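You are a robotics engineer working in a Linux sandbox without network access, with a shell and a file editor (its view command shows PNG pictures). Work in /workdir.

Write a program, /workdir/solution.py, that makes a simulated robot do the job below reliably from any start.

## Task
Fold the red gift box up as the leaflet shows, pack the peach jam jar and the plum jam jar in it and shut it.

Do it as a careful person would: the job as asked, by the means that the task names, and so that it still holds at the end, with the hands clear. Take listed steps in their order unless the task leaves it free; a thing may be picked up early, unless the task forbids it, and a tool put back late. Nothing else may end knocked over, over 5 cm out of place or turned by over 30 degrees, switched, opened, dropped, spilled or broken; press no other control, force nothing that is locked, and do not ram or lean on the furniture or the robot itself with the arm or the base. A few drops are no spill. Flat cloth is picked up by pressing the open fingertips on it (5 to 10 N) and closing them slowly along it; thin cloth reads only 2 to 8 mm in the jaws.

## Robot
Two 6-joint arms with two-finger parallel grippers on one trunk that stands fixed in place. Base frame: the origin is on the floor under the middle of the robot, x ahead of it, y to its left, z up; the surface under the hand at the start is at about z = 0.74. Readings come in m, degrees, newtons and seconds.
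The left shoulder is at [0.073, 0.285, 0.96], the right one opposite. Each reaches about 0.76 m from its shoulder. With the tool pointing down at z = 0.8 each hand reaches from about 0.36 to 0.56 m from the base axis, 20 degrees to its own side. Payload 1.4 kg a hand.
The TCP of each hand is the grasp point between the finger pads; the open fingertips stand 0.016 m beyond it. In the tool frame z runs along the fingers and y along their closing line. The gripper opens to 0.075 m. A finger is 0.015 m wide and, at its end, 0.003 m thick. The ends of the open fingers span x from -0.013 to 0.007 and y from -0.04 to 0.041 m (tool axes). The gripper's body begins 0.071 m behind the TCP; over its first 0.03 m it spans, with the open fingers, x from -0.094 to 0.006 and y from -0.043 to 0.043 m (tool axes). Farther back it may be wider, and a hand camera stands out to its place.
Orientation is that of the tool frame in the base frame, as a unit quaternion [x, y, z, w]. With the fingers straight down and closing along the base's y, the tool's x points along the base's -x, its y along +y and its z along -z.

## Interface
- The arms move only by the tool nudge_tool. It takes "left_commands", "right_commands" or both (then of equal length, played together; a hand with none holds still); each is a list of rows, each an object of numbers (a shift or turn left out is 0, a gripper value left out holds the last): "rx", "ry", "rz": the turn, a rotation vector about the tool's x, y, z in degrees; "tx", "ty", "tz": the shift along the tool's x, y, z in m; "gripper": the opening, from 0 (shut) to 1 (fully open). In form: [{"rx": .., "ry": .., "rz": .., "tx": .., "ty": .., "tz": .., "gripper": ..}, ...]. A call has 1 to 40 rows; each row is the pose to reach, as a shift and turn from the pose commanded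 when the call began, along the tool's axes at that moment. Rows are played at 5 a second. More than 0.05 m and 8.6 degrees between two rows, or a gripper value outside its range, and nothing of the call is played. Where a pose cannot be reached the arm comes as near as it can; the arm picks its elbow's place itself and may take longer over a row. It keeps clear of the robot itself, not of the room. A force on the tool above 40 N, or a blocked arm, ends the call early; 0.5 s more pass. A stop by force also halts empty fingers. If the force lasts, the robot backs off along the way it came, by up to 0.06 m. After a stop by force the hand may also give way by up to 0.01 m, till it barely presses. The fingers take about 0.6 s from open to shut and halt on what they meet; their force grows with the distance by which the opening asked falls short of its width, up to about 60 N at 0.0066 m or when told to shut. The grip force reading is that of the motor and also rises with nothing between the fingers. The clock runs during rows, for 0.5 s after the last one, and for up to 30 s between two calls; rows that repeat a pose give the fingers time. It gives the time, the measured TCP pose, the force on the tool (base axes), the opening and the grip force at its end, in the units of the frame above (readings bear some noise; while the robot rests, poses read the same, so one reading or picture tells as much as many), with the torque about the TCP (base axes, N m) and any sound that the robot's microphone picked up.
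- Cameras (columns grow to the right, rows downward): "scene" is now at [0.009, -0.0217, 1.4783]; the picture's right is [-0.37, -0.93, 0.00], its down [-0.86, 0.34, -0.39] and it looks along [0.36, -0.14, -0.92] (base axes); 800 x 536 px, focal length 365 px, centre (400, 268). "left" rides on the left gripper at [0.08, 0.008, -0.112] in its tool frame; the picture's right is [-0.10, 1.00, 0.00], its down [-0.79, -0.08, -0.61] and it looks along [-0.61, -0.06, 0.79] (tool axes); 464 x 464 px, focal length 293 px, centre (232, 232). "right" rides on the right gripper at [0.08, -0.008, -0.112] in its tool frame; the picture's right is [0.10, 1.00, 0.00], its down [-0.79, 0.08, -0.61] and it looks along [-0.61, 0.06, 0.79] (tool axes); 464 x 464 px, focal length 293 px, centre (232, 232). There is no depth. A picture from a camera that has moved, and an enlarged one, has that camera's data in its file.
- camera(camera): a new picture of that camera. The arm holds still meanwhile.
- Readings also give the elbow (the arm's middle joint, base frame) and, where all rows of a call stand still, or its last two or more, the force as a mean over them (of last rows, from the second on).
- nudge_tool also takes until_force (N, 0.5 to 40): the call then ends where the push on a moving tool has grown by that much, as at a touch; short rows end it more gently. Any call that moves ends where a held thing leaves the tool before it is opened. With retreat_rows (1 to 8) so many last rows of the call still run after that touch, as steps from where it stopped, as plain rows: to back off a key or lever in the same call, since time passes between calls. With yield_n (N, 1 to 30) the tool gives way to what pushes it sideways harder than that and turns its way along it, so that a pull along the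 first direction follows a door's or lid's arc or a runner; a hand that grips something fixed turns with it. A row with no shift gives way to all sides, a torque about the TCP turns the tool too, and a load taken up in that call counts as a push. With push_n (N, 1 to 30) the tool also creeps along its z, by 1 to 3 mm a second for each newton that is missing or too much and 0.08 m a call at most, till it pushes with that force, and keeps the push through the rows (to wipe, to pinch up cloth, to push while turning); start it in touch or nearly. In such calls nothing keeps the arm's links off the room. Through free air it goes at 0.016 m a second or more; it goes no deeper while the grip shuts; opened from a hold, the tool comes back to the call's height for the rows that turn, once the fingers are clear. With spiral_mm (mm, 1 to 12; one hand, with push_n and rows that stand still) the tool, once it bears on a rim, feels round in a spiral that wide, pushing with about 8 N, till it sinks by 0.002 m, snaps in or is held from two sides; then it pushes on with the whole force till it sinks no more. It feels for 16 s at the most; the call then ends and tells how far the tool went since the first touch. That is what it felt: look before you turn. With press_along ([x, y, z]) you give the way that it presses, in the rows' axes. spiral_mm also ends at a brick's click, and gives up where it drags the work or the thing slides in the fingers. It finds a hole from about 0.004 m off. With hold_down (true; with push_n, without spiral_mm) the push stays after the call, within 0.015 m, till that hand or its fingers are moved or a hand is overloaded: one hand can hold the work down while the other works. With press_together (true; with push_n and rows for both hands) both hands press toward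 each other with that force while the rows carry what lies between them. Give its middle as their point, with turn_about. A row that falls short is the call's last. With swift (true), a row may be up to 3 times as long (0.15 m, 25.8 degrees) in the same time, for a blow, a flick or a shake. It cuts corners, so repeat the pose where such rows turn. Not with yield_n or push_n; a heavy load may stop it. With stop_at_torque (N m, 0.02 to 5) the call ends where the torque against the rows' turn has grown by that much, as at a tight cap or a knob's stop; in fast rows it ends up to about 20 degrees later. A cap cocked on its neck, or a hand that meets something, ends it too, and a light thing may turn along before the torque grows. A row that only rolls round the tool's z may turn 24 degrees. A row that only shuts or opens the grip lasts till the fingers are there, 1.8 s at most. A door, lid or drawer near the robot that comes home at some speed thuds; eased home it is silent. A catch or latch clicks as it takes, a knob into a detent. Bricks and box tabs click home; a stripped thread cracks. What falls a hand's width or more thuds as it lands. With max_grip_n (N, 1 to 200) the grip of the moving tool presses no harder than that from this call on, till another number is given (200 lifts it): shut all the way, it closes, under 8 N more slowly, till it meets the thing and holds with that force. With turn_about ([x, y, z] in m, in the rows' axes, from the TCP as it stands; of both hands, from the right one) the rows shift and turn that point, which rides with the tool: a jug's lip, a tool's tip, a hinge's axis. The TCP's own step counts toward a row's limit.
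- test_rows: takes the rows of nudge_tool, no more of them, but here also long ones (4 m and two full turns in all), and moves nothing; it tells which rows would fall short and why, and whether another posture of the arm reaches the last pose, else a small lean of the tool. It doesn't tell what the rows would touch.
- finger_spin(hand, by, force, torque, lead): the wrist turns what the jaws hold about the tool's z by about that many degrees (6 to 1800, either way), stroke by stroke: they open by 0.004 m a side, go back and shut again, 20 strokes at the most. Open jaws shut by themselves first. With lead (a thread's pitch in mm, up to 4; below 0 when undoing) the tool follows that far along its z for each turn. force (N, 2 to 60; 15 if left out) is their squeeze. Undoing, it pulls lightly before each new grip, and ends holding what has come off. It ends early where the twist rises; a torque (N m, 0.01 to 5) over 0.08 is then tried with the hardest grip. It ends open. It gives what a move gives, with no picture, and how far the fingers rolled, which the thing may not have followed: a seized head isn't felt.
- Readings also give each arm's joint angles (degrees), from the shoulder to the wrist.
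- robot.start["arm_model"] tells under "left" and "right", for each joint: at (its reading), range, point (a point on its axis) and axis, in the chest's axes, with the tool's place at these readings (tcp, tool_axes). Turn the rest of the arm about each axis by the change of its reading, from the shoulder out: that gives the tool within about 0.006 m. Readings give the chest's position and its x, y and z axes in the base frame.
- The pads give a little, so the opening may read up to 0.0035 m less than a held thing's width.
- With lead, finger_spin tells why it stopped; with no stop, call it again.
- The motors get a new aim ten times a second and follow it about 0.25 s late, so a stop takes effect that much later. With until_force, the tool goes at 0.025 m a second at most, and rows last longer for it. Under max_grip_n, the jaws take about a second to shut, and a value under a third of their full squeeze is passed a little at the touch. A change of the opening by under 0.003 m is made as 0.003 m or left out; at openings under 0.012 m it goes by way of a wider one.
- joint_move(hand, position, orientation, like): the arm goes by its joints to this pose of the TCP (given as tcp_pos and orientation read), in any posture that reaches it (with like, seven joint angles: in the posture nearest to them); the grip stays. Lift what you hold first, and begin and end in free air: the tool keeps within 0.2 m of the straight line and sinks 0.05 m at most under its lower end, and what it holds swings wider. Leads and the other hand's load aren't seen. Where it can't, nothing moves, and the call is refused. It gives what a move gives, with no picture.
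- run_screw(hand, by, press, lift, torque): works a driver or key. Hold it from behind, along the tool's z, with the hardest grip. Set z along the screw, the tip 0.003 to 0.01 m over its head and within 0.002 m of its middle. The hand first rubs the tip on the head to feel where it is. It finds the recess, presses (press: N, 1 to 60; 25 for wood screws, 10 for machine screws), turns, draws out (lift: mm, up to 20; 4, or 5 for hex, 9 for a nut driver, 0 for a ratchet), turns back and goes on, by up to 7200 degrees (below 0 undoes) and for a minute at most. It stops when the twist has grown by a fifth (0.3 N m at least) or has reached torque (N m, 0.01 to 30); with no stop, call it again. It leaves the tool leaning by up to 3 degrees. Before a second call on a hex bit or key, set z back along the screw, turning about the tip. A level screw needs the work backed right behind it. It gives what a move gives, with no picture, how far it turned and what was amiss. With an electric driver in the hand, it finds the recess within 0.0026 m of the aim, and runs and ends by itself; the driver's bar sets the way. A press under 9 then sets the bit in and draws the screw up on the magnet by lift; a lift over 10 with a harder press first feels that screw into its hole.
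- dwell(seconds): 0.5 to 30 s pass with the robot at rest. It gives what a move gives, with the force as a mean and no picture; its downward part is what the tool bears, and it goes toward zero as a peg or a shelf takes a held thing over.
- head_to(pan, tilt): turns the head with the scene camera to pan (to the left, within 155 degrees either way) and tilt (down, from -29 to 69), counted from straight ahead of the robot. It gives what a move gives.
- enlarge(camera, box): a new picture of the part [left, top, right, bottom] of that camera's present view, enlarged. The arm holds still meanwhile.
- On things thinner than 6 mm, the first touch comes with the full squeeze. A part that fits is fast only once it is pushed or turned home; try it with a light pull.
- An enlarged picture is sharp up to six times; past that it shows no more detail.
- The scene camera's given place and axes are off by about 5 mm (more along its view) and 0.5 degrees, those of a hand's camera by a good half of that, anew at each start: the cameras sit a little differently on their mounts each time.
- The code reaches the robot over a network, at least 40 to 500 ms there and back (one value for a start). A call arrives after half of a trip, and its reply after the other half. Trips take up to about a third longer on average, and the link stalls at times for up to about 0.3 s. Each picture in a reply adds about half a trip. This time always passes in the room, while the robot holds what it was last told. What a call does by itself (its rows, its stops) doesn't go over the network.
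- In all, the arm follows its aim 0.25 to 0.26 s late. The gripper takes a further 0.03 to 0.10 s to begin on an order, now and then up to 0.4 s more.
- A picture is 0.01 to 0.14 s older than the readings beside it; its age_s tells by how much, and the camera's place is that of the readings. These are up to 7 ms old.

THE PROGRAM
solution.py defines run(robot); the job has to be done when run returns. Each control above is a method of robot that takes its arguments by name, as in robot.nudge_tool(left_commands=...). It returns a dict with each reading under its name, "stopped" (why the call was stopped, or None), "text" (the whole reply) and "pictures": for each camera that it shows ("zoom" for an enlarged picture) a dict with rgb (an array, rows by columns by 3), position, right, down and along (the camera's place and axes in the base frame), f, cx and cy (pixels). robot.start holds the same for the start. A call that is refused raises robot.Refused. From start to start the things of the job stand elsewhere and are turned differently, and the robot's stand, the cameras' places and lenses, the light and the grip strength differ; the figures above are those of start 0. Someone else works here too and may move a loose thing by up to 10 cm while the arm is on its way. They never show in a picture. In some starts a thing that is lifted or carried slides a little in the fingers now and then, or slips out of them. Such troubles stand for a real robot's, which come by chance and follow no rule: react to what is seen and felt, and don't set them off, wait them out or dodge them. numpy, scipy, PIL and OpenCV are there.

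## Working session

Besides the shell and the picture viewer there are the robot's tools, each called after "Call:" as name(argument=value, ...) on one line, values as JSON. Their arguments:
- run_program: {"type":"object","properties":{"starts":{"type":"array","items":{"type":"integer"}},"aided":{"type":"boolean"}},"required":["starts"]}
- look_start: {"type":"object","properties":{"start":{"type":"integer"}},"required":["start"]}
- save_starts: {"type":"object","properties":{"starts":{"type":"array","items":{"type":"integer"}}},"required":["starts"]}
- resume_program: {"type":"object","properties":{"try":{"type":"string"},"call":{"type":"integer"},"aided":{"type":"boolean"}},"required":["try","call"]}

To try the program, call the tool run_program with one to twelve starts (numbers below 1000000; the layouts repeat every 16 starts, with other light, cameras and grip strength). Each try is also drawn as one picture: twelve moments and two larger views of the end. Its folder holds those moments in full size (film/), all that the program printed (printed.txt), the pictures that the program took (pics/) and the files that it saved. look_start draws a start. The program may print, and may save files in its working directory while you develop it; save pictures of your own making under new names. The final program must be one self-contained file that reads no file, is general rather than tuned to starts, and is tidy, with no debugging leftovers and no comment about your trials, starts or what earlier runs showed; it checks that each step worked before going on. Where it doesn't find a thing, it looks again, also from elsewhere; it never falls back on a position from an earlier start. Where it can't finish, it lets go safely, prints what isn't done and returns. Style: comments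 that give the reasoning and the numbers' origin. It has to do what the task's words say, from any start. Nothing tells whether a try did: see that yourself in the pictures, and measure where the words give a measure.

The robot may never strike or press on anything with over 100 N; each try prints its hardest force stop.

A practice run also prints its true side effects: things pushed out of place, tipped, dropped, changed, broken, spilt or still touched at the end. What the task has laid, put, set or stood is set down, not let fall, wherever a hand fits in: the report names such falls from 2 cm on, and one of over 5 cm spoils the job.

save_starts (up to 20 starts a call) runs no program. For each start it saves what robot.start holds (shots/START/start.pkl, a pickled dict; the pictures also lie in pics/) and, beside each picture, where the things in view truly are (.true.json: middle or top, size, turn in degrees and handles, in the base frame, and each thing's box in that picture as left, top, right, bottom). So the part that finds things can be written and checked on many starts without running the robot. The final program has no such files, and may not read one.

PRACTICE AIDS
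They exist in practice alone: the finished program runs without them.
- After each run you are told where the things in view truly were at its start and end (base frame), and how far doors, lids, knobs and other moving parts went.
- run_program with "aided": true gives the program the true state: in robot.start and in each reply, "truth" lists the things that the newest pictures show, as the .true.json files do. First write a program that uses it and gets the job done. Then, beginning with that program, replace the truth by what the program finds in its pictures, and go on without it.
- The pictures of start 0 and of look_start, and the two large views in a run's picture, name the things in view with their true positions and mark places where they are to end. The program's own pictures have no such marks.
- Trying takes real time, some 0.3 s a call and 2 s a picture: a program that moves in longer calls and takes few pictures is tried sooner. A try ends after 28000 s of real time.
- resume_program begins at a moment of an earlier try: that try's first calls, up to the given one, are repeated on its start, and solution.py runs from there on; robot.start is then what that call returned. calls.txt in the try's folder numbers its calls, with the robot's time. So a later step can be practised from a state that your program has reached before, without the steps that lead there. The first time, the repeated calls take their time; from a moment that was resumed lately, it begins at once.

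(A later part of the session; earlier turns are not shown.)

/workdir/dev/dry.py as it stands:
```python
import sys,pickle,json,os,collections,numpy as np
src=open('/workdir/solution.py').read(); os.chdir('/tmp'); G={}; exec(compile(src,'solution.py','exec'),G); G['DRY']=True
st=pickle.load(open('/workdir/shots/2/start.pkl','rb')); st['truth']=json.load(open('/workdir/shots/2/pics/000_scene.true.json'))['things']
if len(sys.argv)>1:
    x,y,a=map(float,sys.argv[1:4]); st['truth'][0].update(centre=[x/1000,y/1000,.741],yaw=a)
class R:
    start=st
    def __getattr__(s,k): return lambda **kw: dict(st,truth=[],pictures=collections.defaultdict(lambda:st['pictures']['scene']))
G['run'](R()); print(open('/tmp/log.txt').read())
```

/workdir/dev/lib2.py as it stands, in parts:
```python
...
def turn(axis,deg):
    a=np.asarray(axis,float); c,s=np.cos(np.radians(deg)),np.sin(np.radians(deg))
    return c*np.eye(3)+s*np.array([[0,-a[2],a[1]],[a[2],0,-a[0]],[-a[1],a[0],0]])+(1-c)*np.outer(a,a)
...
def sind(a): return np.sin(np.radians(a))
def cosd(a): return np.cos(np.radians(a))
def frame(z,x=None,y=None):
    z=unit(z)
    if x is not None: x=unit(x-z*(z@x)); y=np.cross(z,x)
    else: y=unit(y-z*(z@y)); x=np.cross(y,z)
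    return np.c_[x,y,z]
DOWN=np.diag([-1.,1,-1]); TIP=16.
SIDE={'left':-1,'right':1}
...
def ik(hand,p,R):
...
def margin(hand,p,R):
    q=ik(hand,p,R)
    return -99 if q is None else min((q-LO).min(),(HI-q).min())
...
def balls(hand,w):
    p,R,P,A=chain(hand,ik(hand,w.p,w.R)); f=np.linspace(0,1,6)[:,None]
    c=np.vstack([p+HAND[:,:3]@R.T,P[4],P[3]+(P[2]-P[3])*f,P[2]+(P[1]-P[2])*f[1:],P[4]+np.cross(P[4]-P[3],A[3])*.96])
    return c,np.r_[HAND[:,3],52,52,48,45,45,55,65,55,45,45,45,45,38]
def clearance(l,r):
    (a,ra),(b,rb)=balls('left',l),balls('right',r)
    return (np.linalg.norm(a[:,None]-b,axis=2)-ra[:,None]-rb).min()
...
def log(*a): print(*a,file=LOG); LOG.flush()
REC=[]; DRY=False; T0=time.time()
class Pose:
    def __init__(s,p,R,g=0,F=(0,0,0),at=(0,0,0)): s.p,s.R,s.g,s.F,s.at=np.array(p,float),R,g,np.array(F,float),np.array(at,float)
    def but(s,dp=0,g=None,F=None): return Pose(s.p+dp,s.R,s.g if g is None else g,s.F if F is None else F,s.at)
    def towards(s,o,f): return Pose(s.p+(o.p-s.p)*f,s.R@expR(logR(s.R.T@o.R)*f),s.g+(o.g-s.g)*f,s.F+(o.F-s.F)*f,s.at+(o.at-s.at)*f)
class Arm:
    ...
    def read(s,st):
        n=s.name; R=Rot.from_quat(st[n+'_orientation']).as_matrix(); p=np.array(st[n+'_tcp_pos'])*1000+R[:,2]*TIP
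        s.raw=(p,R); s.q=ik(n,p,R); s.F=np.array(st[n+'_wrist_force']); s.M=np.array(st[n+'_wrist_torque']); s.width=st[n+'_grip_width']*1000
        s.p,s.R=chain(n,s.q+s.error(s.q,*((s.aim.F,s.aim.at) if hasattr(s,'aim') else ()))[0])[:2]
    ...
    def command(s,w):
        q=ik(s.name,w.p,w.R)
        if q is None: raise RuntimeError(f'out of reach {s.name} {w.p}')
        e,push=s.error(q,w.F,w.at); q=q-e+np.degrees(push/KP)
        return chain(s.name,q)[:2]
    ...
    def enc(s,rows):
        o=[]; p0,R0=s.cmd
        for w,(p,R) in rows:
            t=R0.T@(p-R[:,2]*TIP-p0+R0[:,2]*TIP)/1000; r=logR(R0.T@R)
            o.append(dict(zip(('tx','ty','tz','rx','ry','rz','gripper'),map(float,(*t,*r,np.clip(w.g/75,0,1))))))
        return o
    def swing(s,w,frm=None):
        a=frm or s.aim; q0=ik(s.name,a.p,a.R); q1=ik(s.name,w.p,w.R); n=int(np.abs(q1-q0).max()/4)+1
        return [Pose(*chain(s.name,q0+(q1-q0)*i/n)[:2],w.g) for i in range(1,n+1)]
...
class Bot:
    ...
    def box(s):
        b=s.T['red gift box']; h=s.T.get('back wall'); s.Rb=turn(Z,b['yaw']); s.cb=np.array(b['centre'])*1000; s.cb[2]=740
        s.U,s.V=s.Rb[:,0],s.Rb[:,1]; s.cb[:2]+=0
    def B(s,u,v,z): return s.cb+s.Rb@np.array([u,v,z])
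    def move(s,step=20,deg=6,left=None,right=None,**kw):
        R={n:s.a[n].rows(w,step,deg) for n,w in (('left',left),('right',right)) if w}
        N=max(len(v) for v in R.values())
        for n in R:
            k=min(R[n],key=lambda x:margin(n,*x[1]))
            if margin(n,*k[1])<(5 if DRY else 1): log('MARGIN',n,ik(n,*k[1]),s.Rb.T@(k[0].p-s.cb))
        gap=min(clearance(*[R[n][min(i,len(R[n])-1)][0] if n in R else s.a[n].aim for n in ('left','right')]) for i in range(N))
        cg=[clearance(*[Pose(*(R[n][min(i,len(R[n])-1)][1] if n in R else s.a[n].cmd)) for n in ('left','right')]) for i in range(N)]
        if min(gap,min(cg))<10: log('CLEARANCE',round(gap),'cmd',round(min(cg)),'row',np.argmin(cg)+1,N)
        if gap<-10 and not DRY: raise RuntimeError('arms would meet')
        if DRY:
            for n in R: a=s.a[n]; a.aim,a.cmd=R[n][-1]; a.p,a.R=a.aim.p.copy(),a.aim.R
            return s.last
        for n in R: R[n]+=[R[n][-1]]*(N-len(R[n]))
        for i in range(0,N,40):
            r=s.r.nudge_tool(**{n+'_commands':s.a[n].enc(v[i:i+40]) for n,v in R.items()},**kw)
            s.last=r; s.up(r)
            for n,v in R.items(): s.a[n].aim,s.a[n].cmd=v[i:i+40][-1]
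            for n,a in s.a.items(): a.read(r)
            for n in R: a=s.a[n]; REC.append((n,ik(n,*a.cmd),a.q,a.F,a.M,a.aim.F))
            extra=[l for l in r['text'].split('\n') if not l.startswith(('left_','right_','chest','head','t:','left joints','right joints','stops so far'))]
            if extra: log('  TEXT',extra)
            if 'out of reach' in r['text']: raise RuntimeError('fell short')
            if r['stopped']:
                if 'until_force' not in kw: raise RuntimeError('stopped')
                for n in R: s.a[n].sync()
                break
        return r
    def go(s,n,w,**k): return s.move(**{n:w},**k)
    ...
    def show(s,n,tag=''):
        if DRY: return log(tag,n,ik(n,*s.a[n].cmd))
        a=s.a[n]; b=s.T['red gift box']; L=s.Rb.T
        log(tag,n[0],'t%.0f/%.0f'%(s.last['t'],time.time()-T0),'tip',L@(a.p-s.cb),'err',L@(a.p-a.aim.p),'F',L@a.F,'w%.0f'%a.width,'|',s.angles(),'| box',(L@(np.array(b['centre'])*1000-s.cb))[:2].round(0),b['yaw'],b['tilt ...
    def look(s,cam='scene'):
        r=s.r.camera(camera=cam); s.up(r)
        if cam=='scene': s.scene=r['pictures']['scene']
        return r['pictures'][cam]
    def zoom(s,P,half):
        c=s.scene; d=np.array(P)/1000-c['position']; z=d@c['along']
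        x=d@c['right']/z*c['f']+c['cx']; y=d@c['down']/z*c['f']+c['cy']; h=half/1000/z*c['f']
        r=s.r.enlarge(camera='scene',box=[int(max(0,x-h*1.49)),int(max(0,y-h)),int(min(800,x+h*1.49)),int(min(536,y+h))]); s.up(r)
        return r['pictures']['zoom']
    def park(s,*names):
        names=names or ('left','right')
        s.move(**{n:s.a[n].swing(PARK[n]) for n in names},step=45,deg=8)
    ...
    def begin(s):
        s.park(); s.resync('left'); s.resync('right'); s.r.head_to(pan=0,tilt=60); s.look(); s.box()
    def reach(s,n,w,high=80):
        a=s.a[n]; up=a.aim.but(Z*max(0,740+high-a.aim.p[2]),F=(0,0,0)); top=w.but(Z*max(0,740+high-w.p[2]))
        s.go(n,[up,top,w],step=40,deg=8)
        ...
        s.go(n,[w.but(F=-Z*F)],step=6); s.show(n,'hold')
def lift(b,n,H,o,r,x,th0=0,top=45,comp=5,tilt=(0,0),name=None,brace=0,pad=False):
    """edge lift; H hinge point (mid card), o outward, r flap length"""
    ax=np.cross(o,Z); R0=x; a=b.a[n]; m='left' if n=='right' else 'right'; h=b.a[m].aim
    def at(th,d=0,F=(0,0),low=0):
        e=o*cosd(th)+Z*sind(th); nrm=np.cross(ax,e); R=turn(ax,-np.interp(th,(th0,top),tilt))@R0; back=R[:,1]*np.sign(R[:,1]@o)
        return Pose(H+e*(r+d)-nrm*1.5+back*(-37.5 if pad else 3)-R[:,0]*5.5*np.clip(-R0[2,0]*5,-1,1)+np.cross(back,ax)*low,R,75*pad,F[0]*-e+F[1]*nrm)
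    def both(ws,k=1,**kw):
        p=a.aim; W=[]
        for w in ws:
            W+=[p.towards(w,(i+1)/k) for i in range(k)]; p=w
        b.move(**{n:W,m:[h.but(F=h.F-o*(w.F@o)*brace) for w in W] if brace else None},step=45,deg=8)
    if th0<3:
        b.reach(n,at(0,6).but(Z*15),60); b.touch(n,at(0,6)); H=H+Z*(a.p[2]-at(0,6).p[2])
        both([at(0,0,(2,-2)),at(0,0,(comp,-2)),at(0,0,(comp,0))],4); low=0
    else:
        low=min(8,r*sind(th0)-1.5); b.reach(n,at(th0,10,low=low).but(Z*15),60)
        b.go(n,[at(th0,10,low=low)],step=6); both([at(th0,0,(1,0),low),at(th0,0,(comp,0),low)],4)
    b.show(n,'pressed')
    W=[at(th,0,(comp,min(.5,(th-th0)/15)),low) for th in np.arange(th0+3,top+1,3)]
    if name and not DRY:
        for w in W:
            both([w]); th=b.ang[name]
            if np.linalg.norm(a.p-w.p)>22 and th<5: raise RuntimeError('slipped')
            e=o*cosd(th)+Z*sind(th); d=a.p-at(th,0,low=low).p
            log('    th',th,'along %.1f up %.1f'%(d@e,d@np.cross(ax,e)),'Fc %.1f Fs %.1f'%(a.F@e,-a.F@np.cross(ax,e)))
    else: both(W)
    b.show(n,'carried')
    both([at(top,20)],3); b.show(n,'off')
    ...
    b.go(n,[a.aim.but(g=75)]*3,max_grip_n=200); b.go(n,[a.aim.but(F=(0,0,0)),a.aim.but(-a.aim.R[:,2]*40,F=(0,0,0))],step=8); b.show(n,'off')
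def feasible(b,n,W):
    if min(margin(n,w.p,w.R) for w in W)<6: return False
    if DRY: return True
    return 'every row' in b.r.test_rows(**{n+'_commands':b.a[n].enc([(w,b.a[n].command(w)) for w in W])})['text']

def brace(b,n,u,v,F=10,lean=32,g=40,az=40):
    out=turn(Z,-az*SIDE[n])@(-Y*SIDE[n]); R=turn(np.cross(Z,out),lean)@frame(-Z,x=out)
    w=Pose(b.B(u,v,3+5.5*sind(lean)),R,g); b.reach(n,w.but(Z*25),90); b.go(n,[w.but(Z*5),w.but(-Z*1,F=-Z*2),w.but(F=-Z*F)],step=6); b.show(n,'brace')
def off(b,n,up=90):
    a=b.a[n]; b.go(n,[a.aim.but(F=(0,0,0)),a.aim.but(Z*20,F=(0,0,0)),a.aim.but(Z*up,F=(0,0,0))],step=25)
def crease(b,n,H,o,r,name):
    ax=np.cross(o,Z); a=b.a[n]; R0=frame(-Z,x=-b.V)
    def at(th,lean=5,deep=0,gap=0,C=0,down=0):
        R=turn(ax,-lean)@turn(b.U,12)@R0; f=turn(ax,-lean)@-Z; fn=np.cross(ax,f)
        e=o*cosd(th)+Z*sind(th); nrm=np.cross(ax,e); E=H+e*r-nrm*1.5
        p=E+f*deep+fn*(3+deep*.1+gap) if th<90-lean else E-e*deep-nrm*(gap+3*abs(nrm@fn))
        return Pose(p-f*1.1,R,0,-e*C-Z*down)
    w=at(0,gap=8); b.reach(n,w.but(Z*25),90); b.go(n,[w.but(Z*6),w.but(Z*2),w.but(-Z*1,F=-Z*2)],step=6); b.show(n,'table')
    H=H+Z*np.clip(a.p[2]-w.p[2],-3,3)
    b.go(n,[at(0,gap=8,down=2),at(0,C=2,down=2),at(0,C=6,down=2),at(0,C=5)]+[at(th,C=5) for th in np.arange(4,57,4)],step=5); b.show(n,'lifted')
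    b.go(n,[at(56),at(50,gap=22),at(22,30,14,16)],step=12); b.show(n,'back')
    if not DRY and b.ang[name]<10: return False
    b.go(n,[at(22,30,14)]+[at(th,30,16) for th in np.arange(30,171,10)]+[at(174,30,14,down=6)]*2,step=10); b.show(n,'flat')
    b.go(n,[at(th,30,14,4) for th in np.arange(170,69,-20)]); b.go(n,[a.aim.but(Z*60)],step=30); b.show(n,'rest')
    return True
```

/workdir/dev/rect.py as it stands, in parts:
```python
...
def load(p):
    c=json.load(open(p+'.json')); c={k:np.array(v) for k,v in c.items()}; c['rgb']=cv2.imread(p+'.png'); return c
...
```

```bash
cd /workdir; for d in $(ls -d runs/* | tail -2); do cut -c1-160 $d/log.txt | grep -v -E "table|rest"; done
```

```text
cal 13 /workdir/runs/031_start13
resync left [ 0.5  0.3 -0.5] 4.5
resync right [ 0.3 -0.1 -0.4] 5.4
brace l t14/18 tip [-31.   89.2   9.2] err [-1.   1.2  3.3] F [-0.7 -0.2 12. ] w40 |  | box [0. 0.] -83.0 0
lifted r t27/43 tip [109.9  76.9  33.3] err [-13.5  -8.1 -11.6] F [ 0.3 -1.2 -0.2] w0 |  | box [0. 0.] -83.0 0
back r t30/48 tip [150.7  87.    1. ] err [0.7 2.  2.5] F [ 0.4 -1.4  0.9] w0 |  | box [0. 0.] -83.0 0
lifted r t41/71 tip [110.6  75.5  31.9] err [-12.8  -9.5 -12.8] F [ 0.2  0.2 -0.1] w0 | bearR=7 | box [0. 0.] -83.0 0
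back r t44/75 tip [148.4  85.    0.7] err [-1.6 -0.   2.3] F [0.5 1.3 0. ] w0 | bearR=7 | box [0. 0.] -83.0 0
done r t49/82 tip [ 511.9 -187.1  212.7] err [-2.1 -0.  -2.3] F [1.2 1.8 0.3] w0 |  | box [0. 0.] -83.0 0
brace r t58/97 tip [30.7 87.9  8.2] err [ 0.7 -0.1  2.3] F [ 0.2 -1.1 10.5] w40 | bearR=7 | box [0. 0.] -83.0 0
lifted l t70/120 tip [-113.4   77.9   36.7] err [ 10.   -7.1 -10.1] F [-0.6 -0.6  0.5] w0 | bearL=4 bearR=7 | box [0. 0.] -83.0 0
back l t73/127 tip [-149.6   86.6    2.1] err [0.4 1.6 1.7] F [1.1 1.  0. ] w0 | bearL=4 bearR=7 | box [0. 0.] -83.0 0
lifted l t84/152 tip [-125.4   82.3   38. ] err [-2.  -2.7 -8.8] F [-2.7  0.6  0.5] w0 | bearL=46 bearR=7 | box [0. 0.] -83.0 0
back l t86/157 tip [-149.    88.2    3.6] err [1.  3.2 3.2] F [ 0.1 -1.1  0.5] w0 | bearL=20 bearR=7 | box [0. 0.] -83.0 0
flat l t92/169 tip [-56.1  85.5   9.8] err [-3.1  0.5 -1.5] F [-0.5 -0.4  5.7] w0 | bearL=172 bearR=7 | box [0. 0.] -83.0 0
done l t102/184 tip [-417.7  -72.3  212.4] err [ 1.3  1.2 -2.6] F [-0.6  0.3 -0.4] w0 | bearL=92 | box [0. 0.] -83.0 0
brace l t110/197 tip [-31.9 -87.1   8.2] err [-1.9  0.9  2.3] F [-0.8 -0.7 13.9] w40 | bearL=92 bearR=7 | box [0. 0.] -83.0 0
lifted r t121/218 tip [112.7 -88.6  42.4] err [-10.7  -3.6  -4.1] F [-0.7 -0.7  0.5] w0 | bearL=92 bearR=7 | box [0. 0.] -83.0 0
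back r t124/223 tip [149.8 -84.4   3.1] err [-0.1  0.6  3. ] F [ 0.1 -0.8  1. ] w0 | bearL=92 bearR=7 | box [0. 0.] -83.0 0
lifted r t134/247 tip [113.4 -88.4  40.4] err [-10.   -3.4  -6.1] F [-0.8 -1.4 -1. ] w0 | bearL=92 bearR=7 fearR=2 | box [0. 0.] -83.0 0
back r t137/253 tip [149.5 -83.9   2.5] err [-0.5  1.1  2.5] F [-0.4  0.6 -0.6] w0 | bearL=92 bearR=7 fearR=2 | box [0. 0.] -83.0 0
done r t144/262 tip [ 513.6 -186.7  213. ] err [-0.3  1.3 -2. ] F [-0.   0.7 -0.3] w0 | bearL=92 | box [0. 0.] -83.0 0
brace r t152/276 tip [ 27.8 -88.2   9.9] err [-2.2 -0.2  4. ] F [ 0.1 -0.8 12.9] w40 | bearL=92 bearR=7 fearR=2 | box [0. 0.] -83.0 0
lifted l t163/302 tip [-112.1  -84.8   47.3] err [11.4  0.2 -0.3] F [ 0.6  1.4 -1.2] w0 | bearL=92 bearR=7 fearR=2 | box [0. 0.] -83.0 0
  TEXT ["left hand out of reach, approached as far as the arm can: row 8 (row 8: the arm would meet the robot's body; short by 0.005 m and 3.0 degrees)"]
cal 2 /workdir/runs/031_start2
resync left [-0.2  1.1  1.4] 4.0
resync right [ 0.5 -0.1  0.1] 4.8
brace l t16/18 tip [-30.3  88.6   8.1] err [-0.3  0.6  2.2] F [-0.4 -2.2 11.6] w40 |  | box [0. 0.] -94.0 0
lifted r t27/41 tip [133.9  81.5  32.8] err [ 10.5  -3.5 -11.2] F [3.1 1.7 0.5] w0 | bearR=37 | box [-1. -0.] -94.0 0
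back r t30/47 tip [149.7  86.1   1. ] err [-0.3  1.1  3.4] F [-1.3 -0.1 -0.7] w0 | bearR=13 | box [-1. -0.] -94.0 0
flat r t35/57 tip [58.8 84.5  7.6] err [ 5.7 -0.5 -0.9] F [1.7 1.  6.4] w0 | bearR=172 | box [-1. -0.] -94.0 0
done r t45/73 tip [ 419.6 -107.6  213.1] err [-0.   1.4 -1.9] F [0.6 0.2 0.1] w0 | bearR=93 | box [0. 0.] -94.0 0
brace r t53/80 tip [30.5 88.8  6.2] err [0.5 0.8 0.3] F [-0.6 -0.3 10.5] w40 | bearR=93 | box [0. 0.] -94.0 0
lifted l t65/110 tip [-111.2   77.1   35. ] err [ 12.2  -7.9 -10.6] F [-0.6 -2.  -0.5] w0 | bearL=3 bearR=93 | box [0. 0.] -94.0 0
back l t68/114 tip [-149.    87.7    2.9] err [1.  2.7 3.7] F [ 0.6  0.7 -0.2] w0 | bearL=3 bearR=93 | box [0. 0.] -94.0 0
lifted l t78/138 tip [-131.1   83.6   33. ] err [ -7.6  -1.4 -12. ] F [-3.6 -1.7  0.7] w0 | bearL=40 bearR=93 | box [0. 0.] -94.0 0
back l t81/145 tip [-149.4   86.7    2.1] err [0.6 1.7 3.5] F [-0.1  1.2  0.3] w0 | bearL=15 bearR=93 | box [0. 0.] -94.0 0
flat l t86/158 tip [-57.3  86.3   8.7] err [-4.2  1.3 -0.8] F [-0.1  1.5  4.2] w0 | bearL=172 bearR=93 | box [0. 0.] -94.0 0
done l t96/175 tip [-518.3 -172.5  212.7] err [-0.2  2.1 -2.3] F [-0.3  0.1  0.3] w0 | bearR=93 | box [0. 0.] -94.0 0
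brace l t103/183 tip [-28.7 -87.4   9.6] err [1.3 0.6 3.7] F [-0.6  0.6 12.7] w40 | bearL=93 bearR=93 | box [0. 0.] -94.0 0
lifted r t114/202 tip [114.8 -88.5  41.7] err [-8.7 -3.5 -4.1] F [ 0.1 -0.7  0.1] w0 | bearL=93 bearR=93 fearR=9 | box [0. 0.] -94.0 0
back r t116/206 tip [148.9 -83.4   1.6] err [-1.   1.6  2.2] F [1.9 1.8 2.9] w0 | bearL=93 bearR=93 fearR=9 | box [0. 0.] -94.0 0
lifted r t126/227 tip [119.8 -86.9  40.4] err [-3.6 -1.9 -5.3] F [ 1.   0.5 -0.3] w0 | bearL=93 bearR=93 fearR=62 | box [0. 0.] -94.0 0
back r t129/232 tip [150.2 -83.9   1.2] err [0.2 1.1 2. ] F [ 1.7 -1.5  4.9] w0 | bearL=93 bearR=93 fearR=28 | box [0. 0.] -94.0 0
flat r t134/242 tip [ 58.1 -86.4   8.9] err [ 5.1 -1.4 -1.2] F [ 2.2 -0.8  7.8] w0 | bearL=93 bearR=93 fearR=172 | box [0. 0.] -94.0 0
done r t144/260 tip [ 418.2 -108.4  215. ] err [-1.5  0.6 -0. ] F [-0.5 -0.3 -0.7] w0 | bearR=93 fearR=92 | box [0. 0.] -94.0 0
brace r t151/273 tip [ 29.5 -88.3   7.7] err [-0.5 -0.3  1.8] F [ 0.1 -2.5 12.4] w40 | bearL=93 bearR=93 fearR=92 | box [0. 0.] -94.0 0
lifted l t162/302 tip [-113.7  -88.9   40.4] err [ 9.7 -3.9 -6.1] F [-0.3 -0.6 -0.6] w0 | bearL=93 bearR=93 fearR=92 | box [0. 0.] -94.0 0
back l t165/306 tip [-150.   -84.3    1.8] err [-0.1  0.7  1.7] F [-0.1  0.2  0.9] w0 | bearL=93 bearR=93 fearR=92 | box [0. 0.] -94.0 0
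lifted l t175/330 tip [-113.5  -89.1   40.7] err [ 9.9 -4.1 -5.5] F [-1.6 -0.8 -1.1] w0 | bearL=93 bearR=93 fearR=92 | box [0. 0.] -94.0 0
back l t178/336 tip [-150.2  -84.     1.9] err [-0.2  1.   2.1] F [-0.5 -0.1 -0.3] w0 | bearL=93 bearR=93 fearR=92 | box [0. 0.] -94.0 0
done l t185/347 tip [-516.  -175.   212.9] err [ 1.1  0.5 -2.1] F [ 0.4  0.4 -0.2] w0 | bearR=93 fearR=92 | box [0. 0.] -94.0 0
```

```bash
cd /workdir && cat > dev/e13.py <<'EOF'
def run(robot):
    import re
    b=Bot(robot); b.park(); out=[]; rng=np.random.default_rng(1); n='right'; a=b.a[n]
    for i in range(150):
        for k in range(200):
            R=turn(Y,-rng.uniform(-25,60))@turn(X,rng.uniform(-45,70))@turn(Z,rng.uniform(-20,110))@DOWN
            y=rng.uniform(-350,80); z=rng.choice([745,780,830,900])
            W=[Pose([x,y,z],R) for x in np.arange(400,130,-10.)]
            ok=[margin(n,w.p,w.R)>3 for w in W]; m=ok.index(False) if False in ok else len(ok)
            if m>17: break
        W=W[:m]; pre=a.swing(W[0]); pre=pre[::max(1,len(pre)//10+1)]
        try: t=robot.test_rows(right_commands=a.enc([(w,(w.p,w.R)) for w in pre+W]))['text']
        except Exception as e: t=str(e)
        out.append((len(pre),[(w.p,w.R) for w in W],t))
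        if i<4: log(len(pre),t[:600])
    pickle.dump(out,open('data.pkl','wb'))
EOF
cat dev/lib2.py dev/e13.py > solution.py
```

```text
(no output)
```

Call:
run_program(starts=[2])

```text
start 2: the program ran to its end; ended at 13 s after 151 calls; force stops 0; side effects: none; picture: runs/032_start2/film.png
truly, at the start (base frame, m): red gift box middle [0.408, -0.059, 0.741], turned -94.0 degrees; peach jam jar middle [0.488, 0.273, 0.761], turned -65.0 degrees; red gift box inside top [0.412, -0.059, 0.743], turned -94.0 degrees; plum jam jar middle [0.243, -0.339, 0.761], turned -74.0 degrees; red gift box right front ear middle [0.312, -0.168, 0.741], turned to -0.0 degrees (shut 90.0, open 0.0); red gift box right wall top middle [0.397, -0.223, 0.741], turned to 0.0 degrees (shut 90.0, open 0.0); red gift box right inner wall middle [0.395, -0.26, 0.741], turned to 0.0 degrees (shut 90.0, open 0.0); red gift box right outer wall middle [0.4, -0.186, 0.741], turned to -0.0 degrees (shut 90.0, open 0.0); red gift box right back ear middle [0.489, -0.179, 0.741], turned to 0.0 degrees (shut 90.0, open 0.0); red gift box front wall middle [0.318, -0.053, 0.741], turned to 0.0 degrees (shut 90.0, open 0.0); red gift box back wall middle [0.498, -0.064, 0.741], turned to -0.0 degrees (shut 90.0, open 0.0); red gift box right lid wing middle [0.58, -0.177, 0.741], turned to 0.0 degrees (shut 90.0, open 0.0); red gift box left front ear middle [0.326, 0.062, 0.741], turned to -0.0 degrees (shut 90.0, open 0.0); red gift box lid middle [0.587, -0.07, 0.741], turned to -0.0 degrees (shut 90.0, open 0.0); red gift box left outer wall middle [0.416, 0.069, 0.741], turned to -0.0 degrees (shut 90.0, open 0.0); red gift box left back ear middle [0.504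, 0.051, 0.741], turned to 0.0 degrees (shut 90.0, open 0.0)
truly, at the end (base frame, m): red gift box middle [0.408, -0.059, 0.741], turned -94.0 degrees; peach jam jar middle [0.488, 0.273, 0.761], turned -65.0 degrees; red gift box inside top [0.412, -0.059, 0.743], turned -94.0 degrees; plum jam jar middle [0.243, -0.339, 0.761], turned -74.0 degrees; red gift box right inner wall middle [0.395, -0.26, 0.741], turned to 0.0 degrees (shut 90.0, open 0.0); red gift box right wall top middle [0.397, -0.223, 0.741], turned to 0.0 degrees (shut 90.0, open 0.0); red gift box right front ear middle [0.312, -0.168, 0.741], turned to -0.0 degrees (shut 90.0, open 0.0); red gift box right outer wall middle [0.4, -0.186, 0.741], turned to -0.0 degrees (shut 90.0, open 0.0); red gift box right back ear middle [0.489, -0.179, 0.741], turned to 0.0 degrees (shut 90.0, open 0.0); red gift box left inner wall middle [0.42, 0.143, 0.741], turned to 0.0 degrees (shut 90.0, open 0.0)
truly, parts that move: red gift box right front ear turns from 90 (shut) to 0 (open) degrees: -0 at the start, -0 to -0 on the way, -0 at the end; red gift box right wall top turns from 90 (shut) to 0 (open) degrees: 0 at the start, 0 to 0 on the way, 0 at the end; red gift box right inner wall turns from 90 (shut) to 0 (open) degrees: 0 at the start, 0 to 0 on the way, 0 at the end; red gift box right outer wall turns from 90 (shut) to 0 (open) degrees: -0 at the start, -0 to -0 on the way, -0 at the end; red gift box right back ear turns from 90 (shut) to 0 (open) degrees: 0 at the start, 0 to 0 on the way, 0 at the end; red gift box front wall turns from 90 (shut) to 0 (open) degrees: 0 at the start, 0 to 0 on the way, 0 at the end; red gift box back wall turns from 90 (shut) to 0 (open) degrees: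 -0 at the start, -0 to -0 on the way, -0 at the end; red gift box right lid wing turns from 90 (shut) to 0 (open) degrees: 0 at the start, 0 to 0 on the way, 0 at the end
```

```bash
cd /workdir; cut -c1-700 $(ls -d runs/* | tail -1)/log.txt
```

```text
cal 2 /workdir/runs/032_start2
8 right hand would fall short: row 26, 27 (row 26: the arm would meet the robot's body; short by 0.008 m and 0.0 degrees; no clear posture reaches the last pose from here; it does with the tool turned by [7.0, 5.0, 12.0] degrees about the base axes)
9 right hand would fall short: row 25, 26, 27, 28, 29, 30 (row 25: the arm would meet the robot's body; short by 0.006 m and 0.0 degrees; no clear posture reaches the last pose from here; it does with the tool turned by [-30.0, 4.0, -1.0] degrees about the base axes)
6 right hand would fall short: row 27, 28, 29, 30, 31, 32, 33 (row 27: the arm would meet the robot's body; short by 0.004 m and 0.0 degrees; no clear posture reaches the last pose from here)
7 every row is in reach
```

```bash
cd /workdir && cat > dev/body.py <<'EOF'
import pickle,re,os,sys
os.chdir('/tmp'); exec(open('/workdir/dev/lib2.py').read())
D=pickle.load(open('/workdir/runs/032_start2/data.pkl','rb'))
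rows=[]
for npre,W,t in D:
    m=re.search(r'\(row (\d+): ([^;]*); short by ([\d.]+) m',t)
    if not m:
        if 'every' not in t: print(t[:100])
        else: rows.append((0,Pose(*W[-1])))
        continue
    i=int(m[1])-1-npre
    if i<1 or 'body' not in m[2]: continue
    p,R=W[i]; rows.append((1,Pose(p+X*min(10,float(m[3])*1000),R)))
print(len(rows),sum(r[0] for r in rows))
pickle.dump([(a,w.p,w.R) for a,w in rows],open('/workdir/dev/body.pkl','wb'))
def boxd(c,lo,hi):
    d=np.maximum(lo-c,c-hi); return np.linalg.norm(np.maximum(d,0),axis=-1)+np.minimum(d.max(-1),0)
from scipy.optimize import least_squares
C=np.array([balls('right',w)[0] for a,w in rows]); r=balls('right',rows[0][1])[1]; hit=np.array([a for a,w in rows])==1
keep=np.r_[0:17,len(r)-1]; C=C[:,keep]; r=r[keep]
def d(x): return boxd(C,np.array([-300,-x[3],x[1]]),np.array([x[0],x[3],x[2]]))-r-x[4:]
def f(x): m=d(x).min(1); return np.r_[np.where(hit,m,np.minimum(m,0)),x[4:]*.1]
s=least_squares(f,np.r_[140,850,920,450,r*0],loss='soft_l1',f_scale=3); print(s.x)
m=d(s.x); print(np.sort(m.min(1)[hit]).round(0)); print(np.sort(m.min(1)[~hit]).round(0)); print(np.bincount(m.argmin(1)[hit]))
EOF
python3 dev/body.py
```

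```text
150 130
[165.5 780.  883.7 440.9  10.3  -2.9 -21.2 -11.3   0.  -11.5   0.8  -0.  -18.4   5.3 -15.  -16.9 -33.7 -11.4   0.    0.    0.  -18. ]
[-22. -21. -18. -17. -17. -17. -17. -15. -15. -13. -13. -13. -13. -12. -12. -12. -12. -12. -10. -10. -10.  -9.  -9.  -8.  -8.  -7.  -7.  -7.  -6.  -6.  -6.  -6.  -6.  -5.  -4.  -4.  -4.  -4.  -3.
  -3.  -3.  -3.  -3.  -3.  -2.  -2.  -2.  -2.  -2.  -1.  -1.  -1.  -1.  -1.  -1.  -1.  -0.  -0.  -0.  -0.   0.   0.   0.   0.   0.   0.   1.   1.   1.   1.   1.   1.   1.   1.   1.   2.   2.   2.
   2.   2.   2.   2.   2.   2.   2.   2.   2.   2.   2.   2.   2.   2.   3.   3.   3.   3.   3.   3.   3.   3.   3.   4.   4.   4.   4.   4.   4.   4.   5.   5.   5.   5.   5.   6.   6.   6.   6.
   6.   7.   7.   8.   8.   9.  15.  15.  16.  18.  26.  39.  65.]
[-14.  -5.  -2.   2.   2.   2.   3.   3.   3.   3.   4.   4.   4.   4.   5.   5.   6.   6.   6.  10.]
[28  1  2  5  0 14  2  0  1  4  2 63  3  5]
```

```bash
cd /workdir && ls runs/031_start13/film; python3 - <<'EOF'
import pickle,os
os.chdir('/tmp'); exec(open('/workdir/dev/lib2.py').read())
rows=pickle.load(open('/workdir/dev/body.pkl','rb'))
import matplotlib
EOF
python3 - <<'EOF'
import pickle,os,cv2
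os.chdir('/tmp'); exec(open('/workdir/dev/lib2.py').read())
rows=pickle.load(open('/workdir/dev/body.pkl','rb'))
im=np.full((700,1400,3),255,np.uint8)
for a,p,R in rows:
    c,r=balls('right',Pose(p,R)); k=np.r_[0:14,len(r)-1]
    for i in k:
        col=(0,0,255) if a else (0,160,0)
        cv2.circle(im,(int(c[i,0]*2-100),int(700-(c[i,2]-720)*2)),int(r[i]*2*.8),col,1)
        if c[i,2]<960: cv2.circle(im,(int(c[i,0]+750),int(150-c[i,1])),int(r[i]*.8),col,1)
for x in range(100,400,50): cv2.line(im,(x*2-100,0),(x*2-100,700),(0,0,0)); cv2.putText(im,str(x),(x*2-100,12),0,.4,(0,0,0))
for z in range(750,1060,50): cv2.putText(im,str(z),(0,700-(z-720)*2),0,.4,(0,0,0))
cv2.imwrite('/workdir/pics/m.png',im[:,:1200])
EOF
```

```text
00_0s.png
01_7s.png
02_27s.png
03_41s.png
04_50s.png
05_64s.png
06_84s.png
07_97s.png
08_109s.png
09_128s.png
10_152s.png
11_165s.pngTraceback (most recent call last):
  File "<stdin>", line 4, in <module>
ModuleNotFoundError: No module named 'matplotlib'
```

View /workdir/pics/m.png

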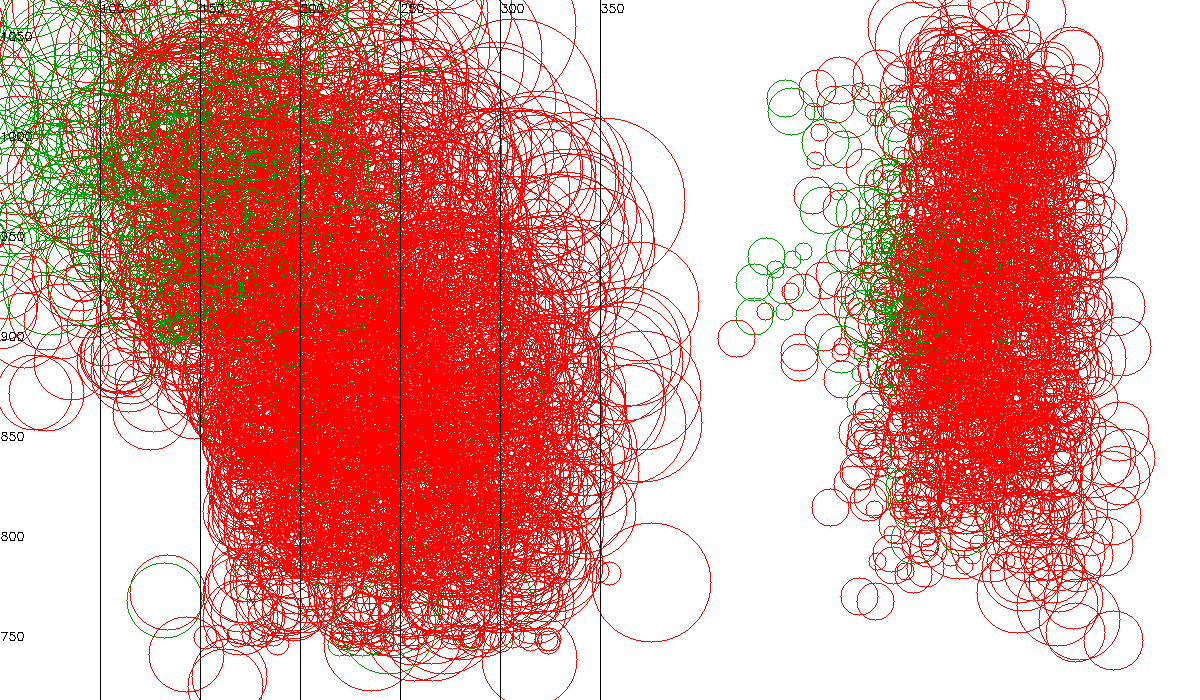

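View /workdir/runs/031_start13/film.png

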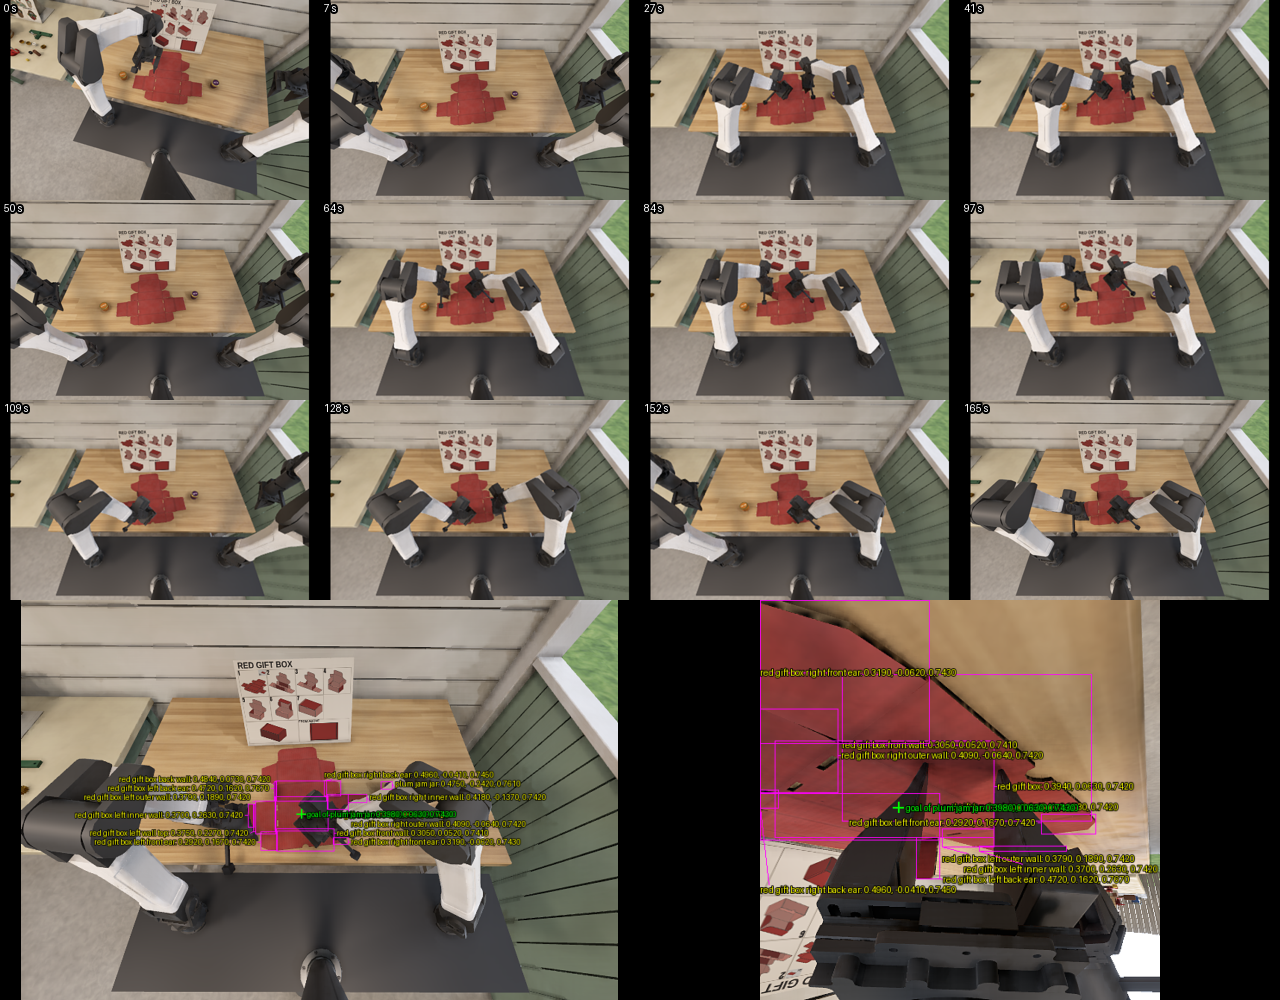

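```bash
cd /workdir
tail -3 runs/031_start2/calls.txt; python3 - <<'EOF'
s=open('dev/lib2.py').read()
s=s[:s.index('def lift(')]+s[s.index('def feasible('):s.index('def crease(')]
s+='''
def hand(b,lean=0,pitch=0,roll=0):
    """lean toward +u, pitch toward the robot, roll of the camera toward +u"""
    return turn(b.V,lean)@turn(b.U,pitch)@turn(Z,roll)@frame(-Z,x=-b.V)
def span(b,n,H,o,r,R0,top=48,N=16,grip=6,d=9):
    ax=np.cross(o,Z); a=b.a[n]; sy=np.sign(R0[:,1]@o); w=r+d; low=Z*5.5*abs(R0[2,0])
    def at(P,side,t,g,F=0,w=w,share=1):
        R=turn(ax,t)@R0; y=R[:,1]*sy
        return Pose(P-y*side*(w/2+3*(side<0))+low,R,g,-Z*F,(0,sy*side*w/2*share,0))
    E=H+o*r-Z*1.5
    b.reach(n,at(E+o*8+Z*25,1,-6,w),80)
    b.go(n,[at(E+o*8+Z*6,1,-6,w),at(E+o*8+Z*2,1,-6,w),at(E+o*8-Z,1,-6,w,2),at(E-o*8-Z,1,-6,w,2)],step=4); b.show(n,'dragged')
    E=a.p+a.R[:,1]*sy*w/2-low; A=E-o*(w+3)+Z*3
    b.go(n,[at(A,-1,-3,w,3,share=0),at(A,-1,-3,w,N,share=.6)],step=5); b.show(n,'pressed')
    b.go(n,[at(A,-1,-3,0,N,share=.7)]*4,max_grip_n=grip); b.show(n,'gripped %.1f'%(0 if DRY else b.last[n+'_grip_force']))
    for k,t in enumerate(np.linspace(0,top,5)):
        b.go(n,[at(A,-1,t,0,N,w if DRY else a.width)],deg=3,max_grip_n=grip+k*2); b.show(n,'t %d %.1f'%(t,0 if DRY else b.last[n+'_grip_force']))
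        if not DRY and a.width<w-14: break
    b.go(n,[a.aim.but(g=75)]*2,max_grip_n=200); b.go(n,[a.aim.but(F=(0,0,0)),a.aim.but(-a.aim.R[:,2]*40,F=(0,0,0))],step=10); b.show(n,'off')
def flatten(b,n,H,o,r,th0,pitch=12):
    ax=np.cross(o,Z); a=b.a[n]; R0=frame(-Z,x=-b.V)
    def at(th,lean=30,deep=0,gap=0,down=0):
        R=turn(ax,-lean)@turn(b.U,pitch)@R0; f=turn(ax,-lean)@-Z; fn=np.cross(ax,f)
        e=o*cosd(th)+Z*sind(th); nrm=np.cross(ax,e); E=H+e*r-nrm*1.5
        p=E+f*deep+fn*(3+deep*.1+gap) if th<90-lean else E-e*deep-nrm*(gap+3*abs(nrm@fn))
        p=p-f*1.1; p[2]=max(p[2],743)
        return Pose(p,R,0,-Z*down)
    w=at(th0,30,14,14); b.reach(n,w.but(Z*25),90)
    b.go(n,[w,at(th0,30,14)]+[at(th,30,16) for th in np.arange(th0+10,171,10)]+[at(174,30,14,down=6)]*2,step=10); b.show(n,'flat')
    b.go(n,[at(th,30,14,4) for th in np.arange(170,69,-20)]); b.go(n,[a.aim.but(Z*60)],step=30); b.show(n,'rest')
def crank(b,n,k,a0,h0,ph0,ph1,name,grip=15,top=94):
    s=SIDE[n]; H=b.B(88*s,56.5*k,1.5); a=b.a[n]
    def at(th,g=0,up=0,F=0):
        e=k*b.V*cosd(th)+Z*sind(th); m=-k*b.V*sind(th)+Z*cosd(th); R=hand(b,0,ph0+(ph1-ph0)*th/92)
        return Pose(H+e*a0+m*h0+R@(5,0,15-up),R,g,-Z*F)
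    b.reach(n,at(0,30,45),90); b.go(n,[at(0,30)],step=10); b.go(n,[at(0)]*4,max_grip_n=grip); b.show(n,'pinched')
    for t0 in range(0,top,24):
        b.go(n,[at(th) for th in np.arange(t0+6,min(top,t0+24)+1,6)]); b.show(n,f'crank {t0+24}')
    b.go(n,[at(top,F=8)]); b.show(n,'down')
    return at
'''
open('dev/lib2.py','w').write(s)
open('dev/e14.py','w').write('''
def run(robot):
    b=Bot(robot); b.begin()
    span(b,'left',b.B(-90,-85,1.5),-b.U,52,hand(b,0,-5))
    b.park('left'); b.look(); b.box()
    brace(b,'right',30,-88); b.box(); flatten(b,'left',b.B(-90,-85,1.5),-b.U,52,b.ang.get('fearL',18),0); off(b,'right'); b.park(); b.look(); b.box()
    for n in SIDE:
        s=SIDE[n]; span(b,n,b.B(168.1*s,0,1.5),b.U*s,65.5,hand(b,0,5),d=6); b.park(n); b.look(); b.box(); b.show(n,'inner')
    brace(b,'right',20,-20,14); b.box()
    at=crank(b,'left',-1,30,35,15,-15,'front'); b.zoom(b.B(-60,-30,30),120)
    b.go('left',[at(94,40)]*2,max_grip_n=200); b.go('left',[at(94,40,60)]); off(b,'right'); b.park(); b.look(); b.box(); b.show('left','end')
''')
EOF
cat dev/lib2.py dev/e14.py > solution.py && python3 dev/dry.py | grep -E "MARGIN|CLEAR|Error" | head
```

```text
60 180.0 s nudge_tool
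61 184.6 s nudge_tool
62 184.7 s camera
Traceback (most recent call last):
  File "/workdir/dev/dry.py", line 9, in <module>
    G['run'](R()); print(open('/tmp/log.txt').read())
    ~~~~~~~~^^^^^
  File "solution.py", line 229, in run
    span(b,'left',b.B(-90,-85,1.5),-b.U,52,hand(b,0,-5))
    ~~~~^^^^^^^^^^^^^^^^^^^^^^^^^^^^^^^^^^^^^^^^^^^^^^^^
  File "solution.py", line 202, in span
    b.go(n,[at(A,-1,t,0,N,w if DRY else a.width)],deg=3,max_grip_n=grip+k*2); b.show(n,'t %d %.1f'%(t,0 if DRY else b.last[n+'_grip_force']))
    ~~~~^^^^^^^^^^^^^^^^^^^^^^^^^^^^^^^^^^^^^^^^^^^^^^^^^^^^^^^^^^^^^^^^^^^^
  File "solution.py", line 141, in go
    def go(s,n,w,**k): return s.move(**{n:w},**k)
                              ~~~~~~^^^^^^^^^^^^^
  File "solution.py", line 114, in move
    R={n:s.a[n].rows(w,step,deg) for n,w in (('left',left),('right',right)) if w}
         ~~~~~~~~~~~^^^^^^^^^^^^
  File "solution.py", line 83, in rows
    c1=s.command(w); n=int(max(1,np.ceil(np.linalg.norm(c1[0]-c[0])/step),np.ceil(np.linalg.norm(logR(c[1].T@c1[1]))/deg)))
  File "solution.py", line 77, in command
    if q is None: raise RuntimeError(f'out of reach {s.name} {w.p}')
                  ^^^^^^^^^^^^^^^^^^^^^^^^^^^^^^^^^^^^^^^^^^^^^^^^^^
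RuntimeError: out of reach left [329.7  39.1 767.4]
```

```bash
cd /workdir && python3 - <<'EOF'
s=open('dev/lib2.py').read()
s=s.replace("if q is None: raise RuntimeError(f'out of reach {s.name} {w.p}')","if q is None: raise Unfit(f'out of reach {s.name} {w.p}')")
s=s.replace("class Pose:","class Unfit(Exception): pass\nREHEARSE=False\nclass Pose:")
s=s.replace("c1=s.command(w); n=int","c1=s.command(w); step,deg=(50,15) if REHEARSE else (step,deg); n=int")
old=s[s.index("        for n in R:\n            k=min(R[n]"):s.index("        if DRY:\n            for n in R: a=")]
new='''        for i in range(N):
            C={n:Pose(*(R[n][min(i,len(R[n])-1)][1] if n in R else s.a[n].cmd)) for n in SIDE}
            W={n:R[n][min(i,len(R[n])-1)][0] if n in R else s.a[n].aim for n in SIDE}
            for n in R:
                if margin(n,C[n].p,C[n].R)<(4 if REHEARSE else 0): raise Unfit(f'margin {n} {ik(n,C[n].p,C[n].R)} {s.Rb.T@(W[n].p-s.cb)}')
                c,r=balls(n,C[n]); k=np.r_[0:14,-1]
                if (np.hypot(np.maximum(c[k,0]-158,0),np.maximum(c[k,2]-888,0))-.8*r[k]).min()<(0 if REHEARSE else -10): raise Unfit(f'body {n} {W[n].p}')
            gap=min(clearance(W['left'],W['right']),clearance(C['left'],C['right']))
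            if gap<(0 if REHEARSE else -12): raise Unfit(f'arms would meet {gap:.0f}')
'''
s=s.replace(old,new)
s=s.replace("    def go(s,n,w,**k)",'''    def fit(s,fn,options):
        global DRY,REHEARSE
        for o in options:
            saved={n:dict(a.__dict__) for n,a in s.a.items()}; was=DRY; DRY=REHEARSE=True
            try: fn(*o); why=None
            except Unfit as e: why=e
            DRY,REHEARSE=was,False
            for n,a in s.a.items(): a.__dict__.update(saved[n])
            if not why: log('FIT',o); return fn(*o)
            if DRY: log('   no',o,why)
        raise RuntimeError(f'nothing fits: {why}')
    def go(s,n,w,**k)''')
s=s.replace("        if DRY: return log(tag,n,ik(n,*s.a[n].cmd))","        if DRY: return")
s=s.replace("    def look(s,cam='scene'):\n","    def look(s,cam='scene'):\n        if REHEARSE: return\n").replace("    def zoom(s,P,half):\n","    def zoom(s,P,half):\n        if REHEARSE: return\n")
s=s.replace("top=48,N=16","top=40,N=16")
open('dev/lib2.py','w').write(s)
open('dev/e14.py','w').write('''
P=[(p,) for p in (0,8,-8,16,-16,24,32)]
def run(robot):
    b=Bot(robot); b.begin()
    b.fit(lambda p:span(b,'left',b.B(-90,-85,1.5),-b.U,52,hand(b,0,p)),P)
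    b.park('left'); b.look(); b.box()
    brace(b,'right',30,-88); b.box(); b.fit(lambda p:flatten(b,'left',b.B(-90,-85,1.5),-b.U,52,b.ang.get('fearL',18),p),P); off(b,'right'); b.park(); b.look(); b.box()
    for n in SIDE:
        s=SIDE[n]; b.fit(lambda p:span(b,n,b.B(168.1*s,0,1.5),b.U*s,65.5,hand(b,0,p),d=6),P); b.park(n); b.look(); b.box(); b.show(n,'inner')
    brace(b,'right',20,-20,14); b.box()
    at=crank(b,'left',-1,30,35,15,-15,'front'); b.zoom(b.B(-60,-30,30),120)
    b.go('left',[at(94,40)]*2,max_grip_n=200); b.go('left',[at(94,40,60)]); off(b,'right'); b.park(); b.look(); b.box(); b.show('left','end')
''')
EOF
cat dev/lib2.py dev/e14.py > solution.py && time python3 dev/dry.py | cut -c1-150 | head -30
```

```text
Traceback (most recent call last):
  File "/workdir/dev/dry.py", line 9, in <module>
    G['run'](R()); print(open('/tmp/log.txt').read())
    ~~~~~~~~^^^^^
  File "solution.py", line 247, in run
    b.fit(lambda p:span(b,'left',b.B(-90,-85,1.5),-b.U,52,hand(b,0,p)),P)
    ~~~~~^^^^^^^^^^^^^^^^^^^^^^^^^^^^^^^^^^^^^^^^^^^^^^^^^^^^^^^^^^^^^^^^
  File "solution.py", line 155, in fit
    raise RuntimeError(f'nothing fits: {why}')
RuntimeError: nothing fits: body left [330.4  50.1 743.2]

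real	0m0.648s
user	0m0.800s
sys	0m0.046s
```

```bash
cd /workdir && sed -i "s/^G\['run'\](R()); print/try: G['run'](R())\nexcept Exception as e: print('Error',repr(e))\nprint/" dev/dry.py && python3 dev/dry.py | cut -c1-150 | head -30
```

```text
Error RuntimeError('nothing fits: body left [330.4  50.1 743.2]')
cal 2 /tmp
   no (0,) out of reach left [328.1  16.7 794.2]
   no (8,) margin left [ 53.   68.9  53.5  85.4 119.3  52.1] [-95.7 -85.   24.3]
   no (-8,) out of reach left [329.9  42.4 764.3]
   no (16,) margin left [ 58.5  64.1  55.6  86.  123.5  55.1] [-70.9 -96.   54.5]
   no (-16,) margin left [ 43.3  88.2  26.7  88.4 100.5  47.7] [-99.  -85.   20.3]
   no (24,) body left [330.4  50.1 742.5]
   no (32,) body left [330.4  50.1 743.2]
```

```bash
cd /workdir && python3 - <<'EOF'
s=open('dev/e14.py').read()
s=s.replace("b.fit(lambda p:span(b,'left',b.B(-90,-85,1.5),-b.U,52,hand(b,0,p)),P)\n    b.park('left')","b.fit(lambda n,p,t:span(b,n,b.B(-90,-85,1.5),-b.U,52,hand(b,0,p),t,d=18),[(n,p,t) for t in (30,22) for n in SIDE for p, in P])\n    b.park()")
s=s.replace("hand(b,0,p),d=6)","hand(b,0,p),40,d=6)")
open('dev/e14.py','w').write(s)
EOF
cat dev/lib2.py dev/e14.py > solution.py && time python3 dev/dry.py | cut -c1-150 | head -30
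```

```text
Error Unfit('out of reach left [402.   29.6 813.7]')
cal 2 /tmp
   no ('left', 0, 30) margin left [ 50.1  66.8  46.2  90.  108.1  48.4] [-73.9 -85.   55.6]
FIT ('left', 8, 30)
FIT (0,)
   no (0,) out of reach left [418.8  95.7 797.5]
   no (8,) margin left [ 41.3  68.2  46.2  86.2 124.1  39.2] [-155.3   -5.6   58. ]
   no (-8,) out of reach left [420.6 121.3 767.7]
FIT (16,)
FIT (0,)

real	0m1.588s
user	0m1.766s
sys	0m0.020s
```

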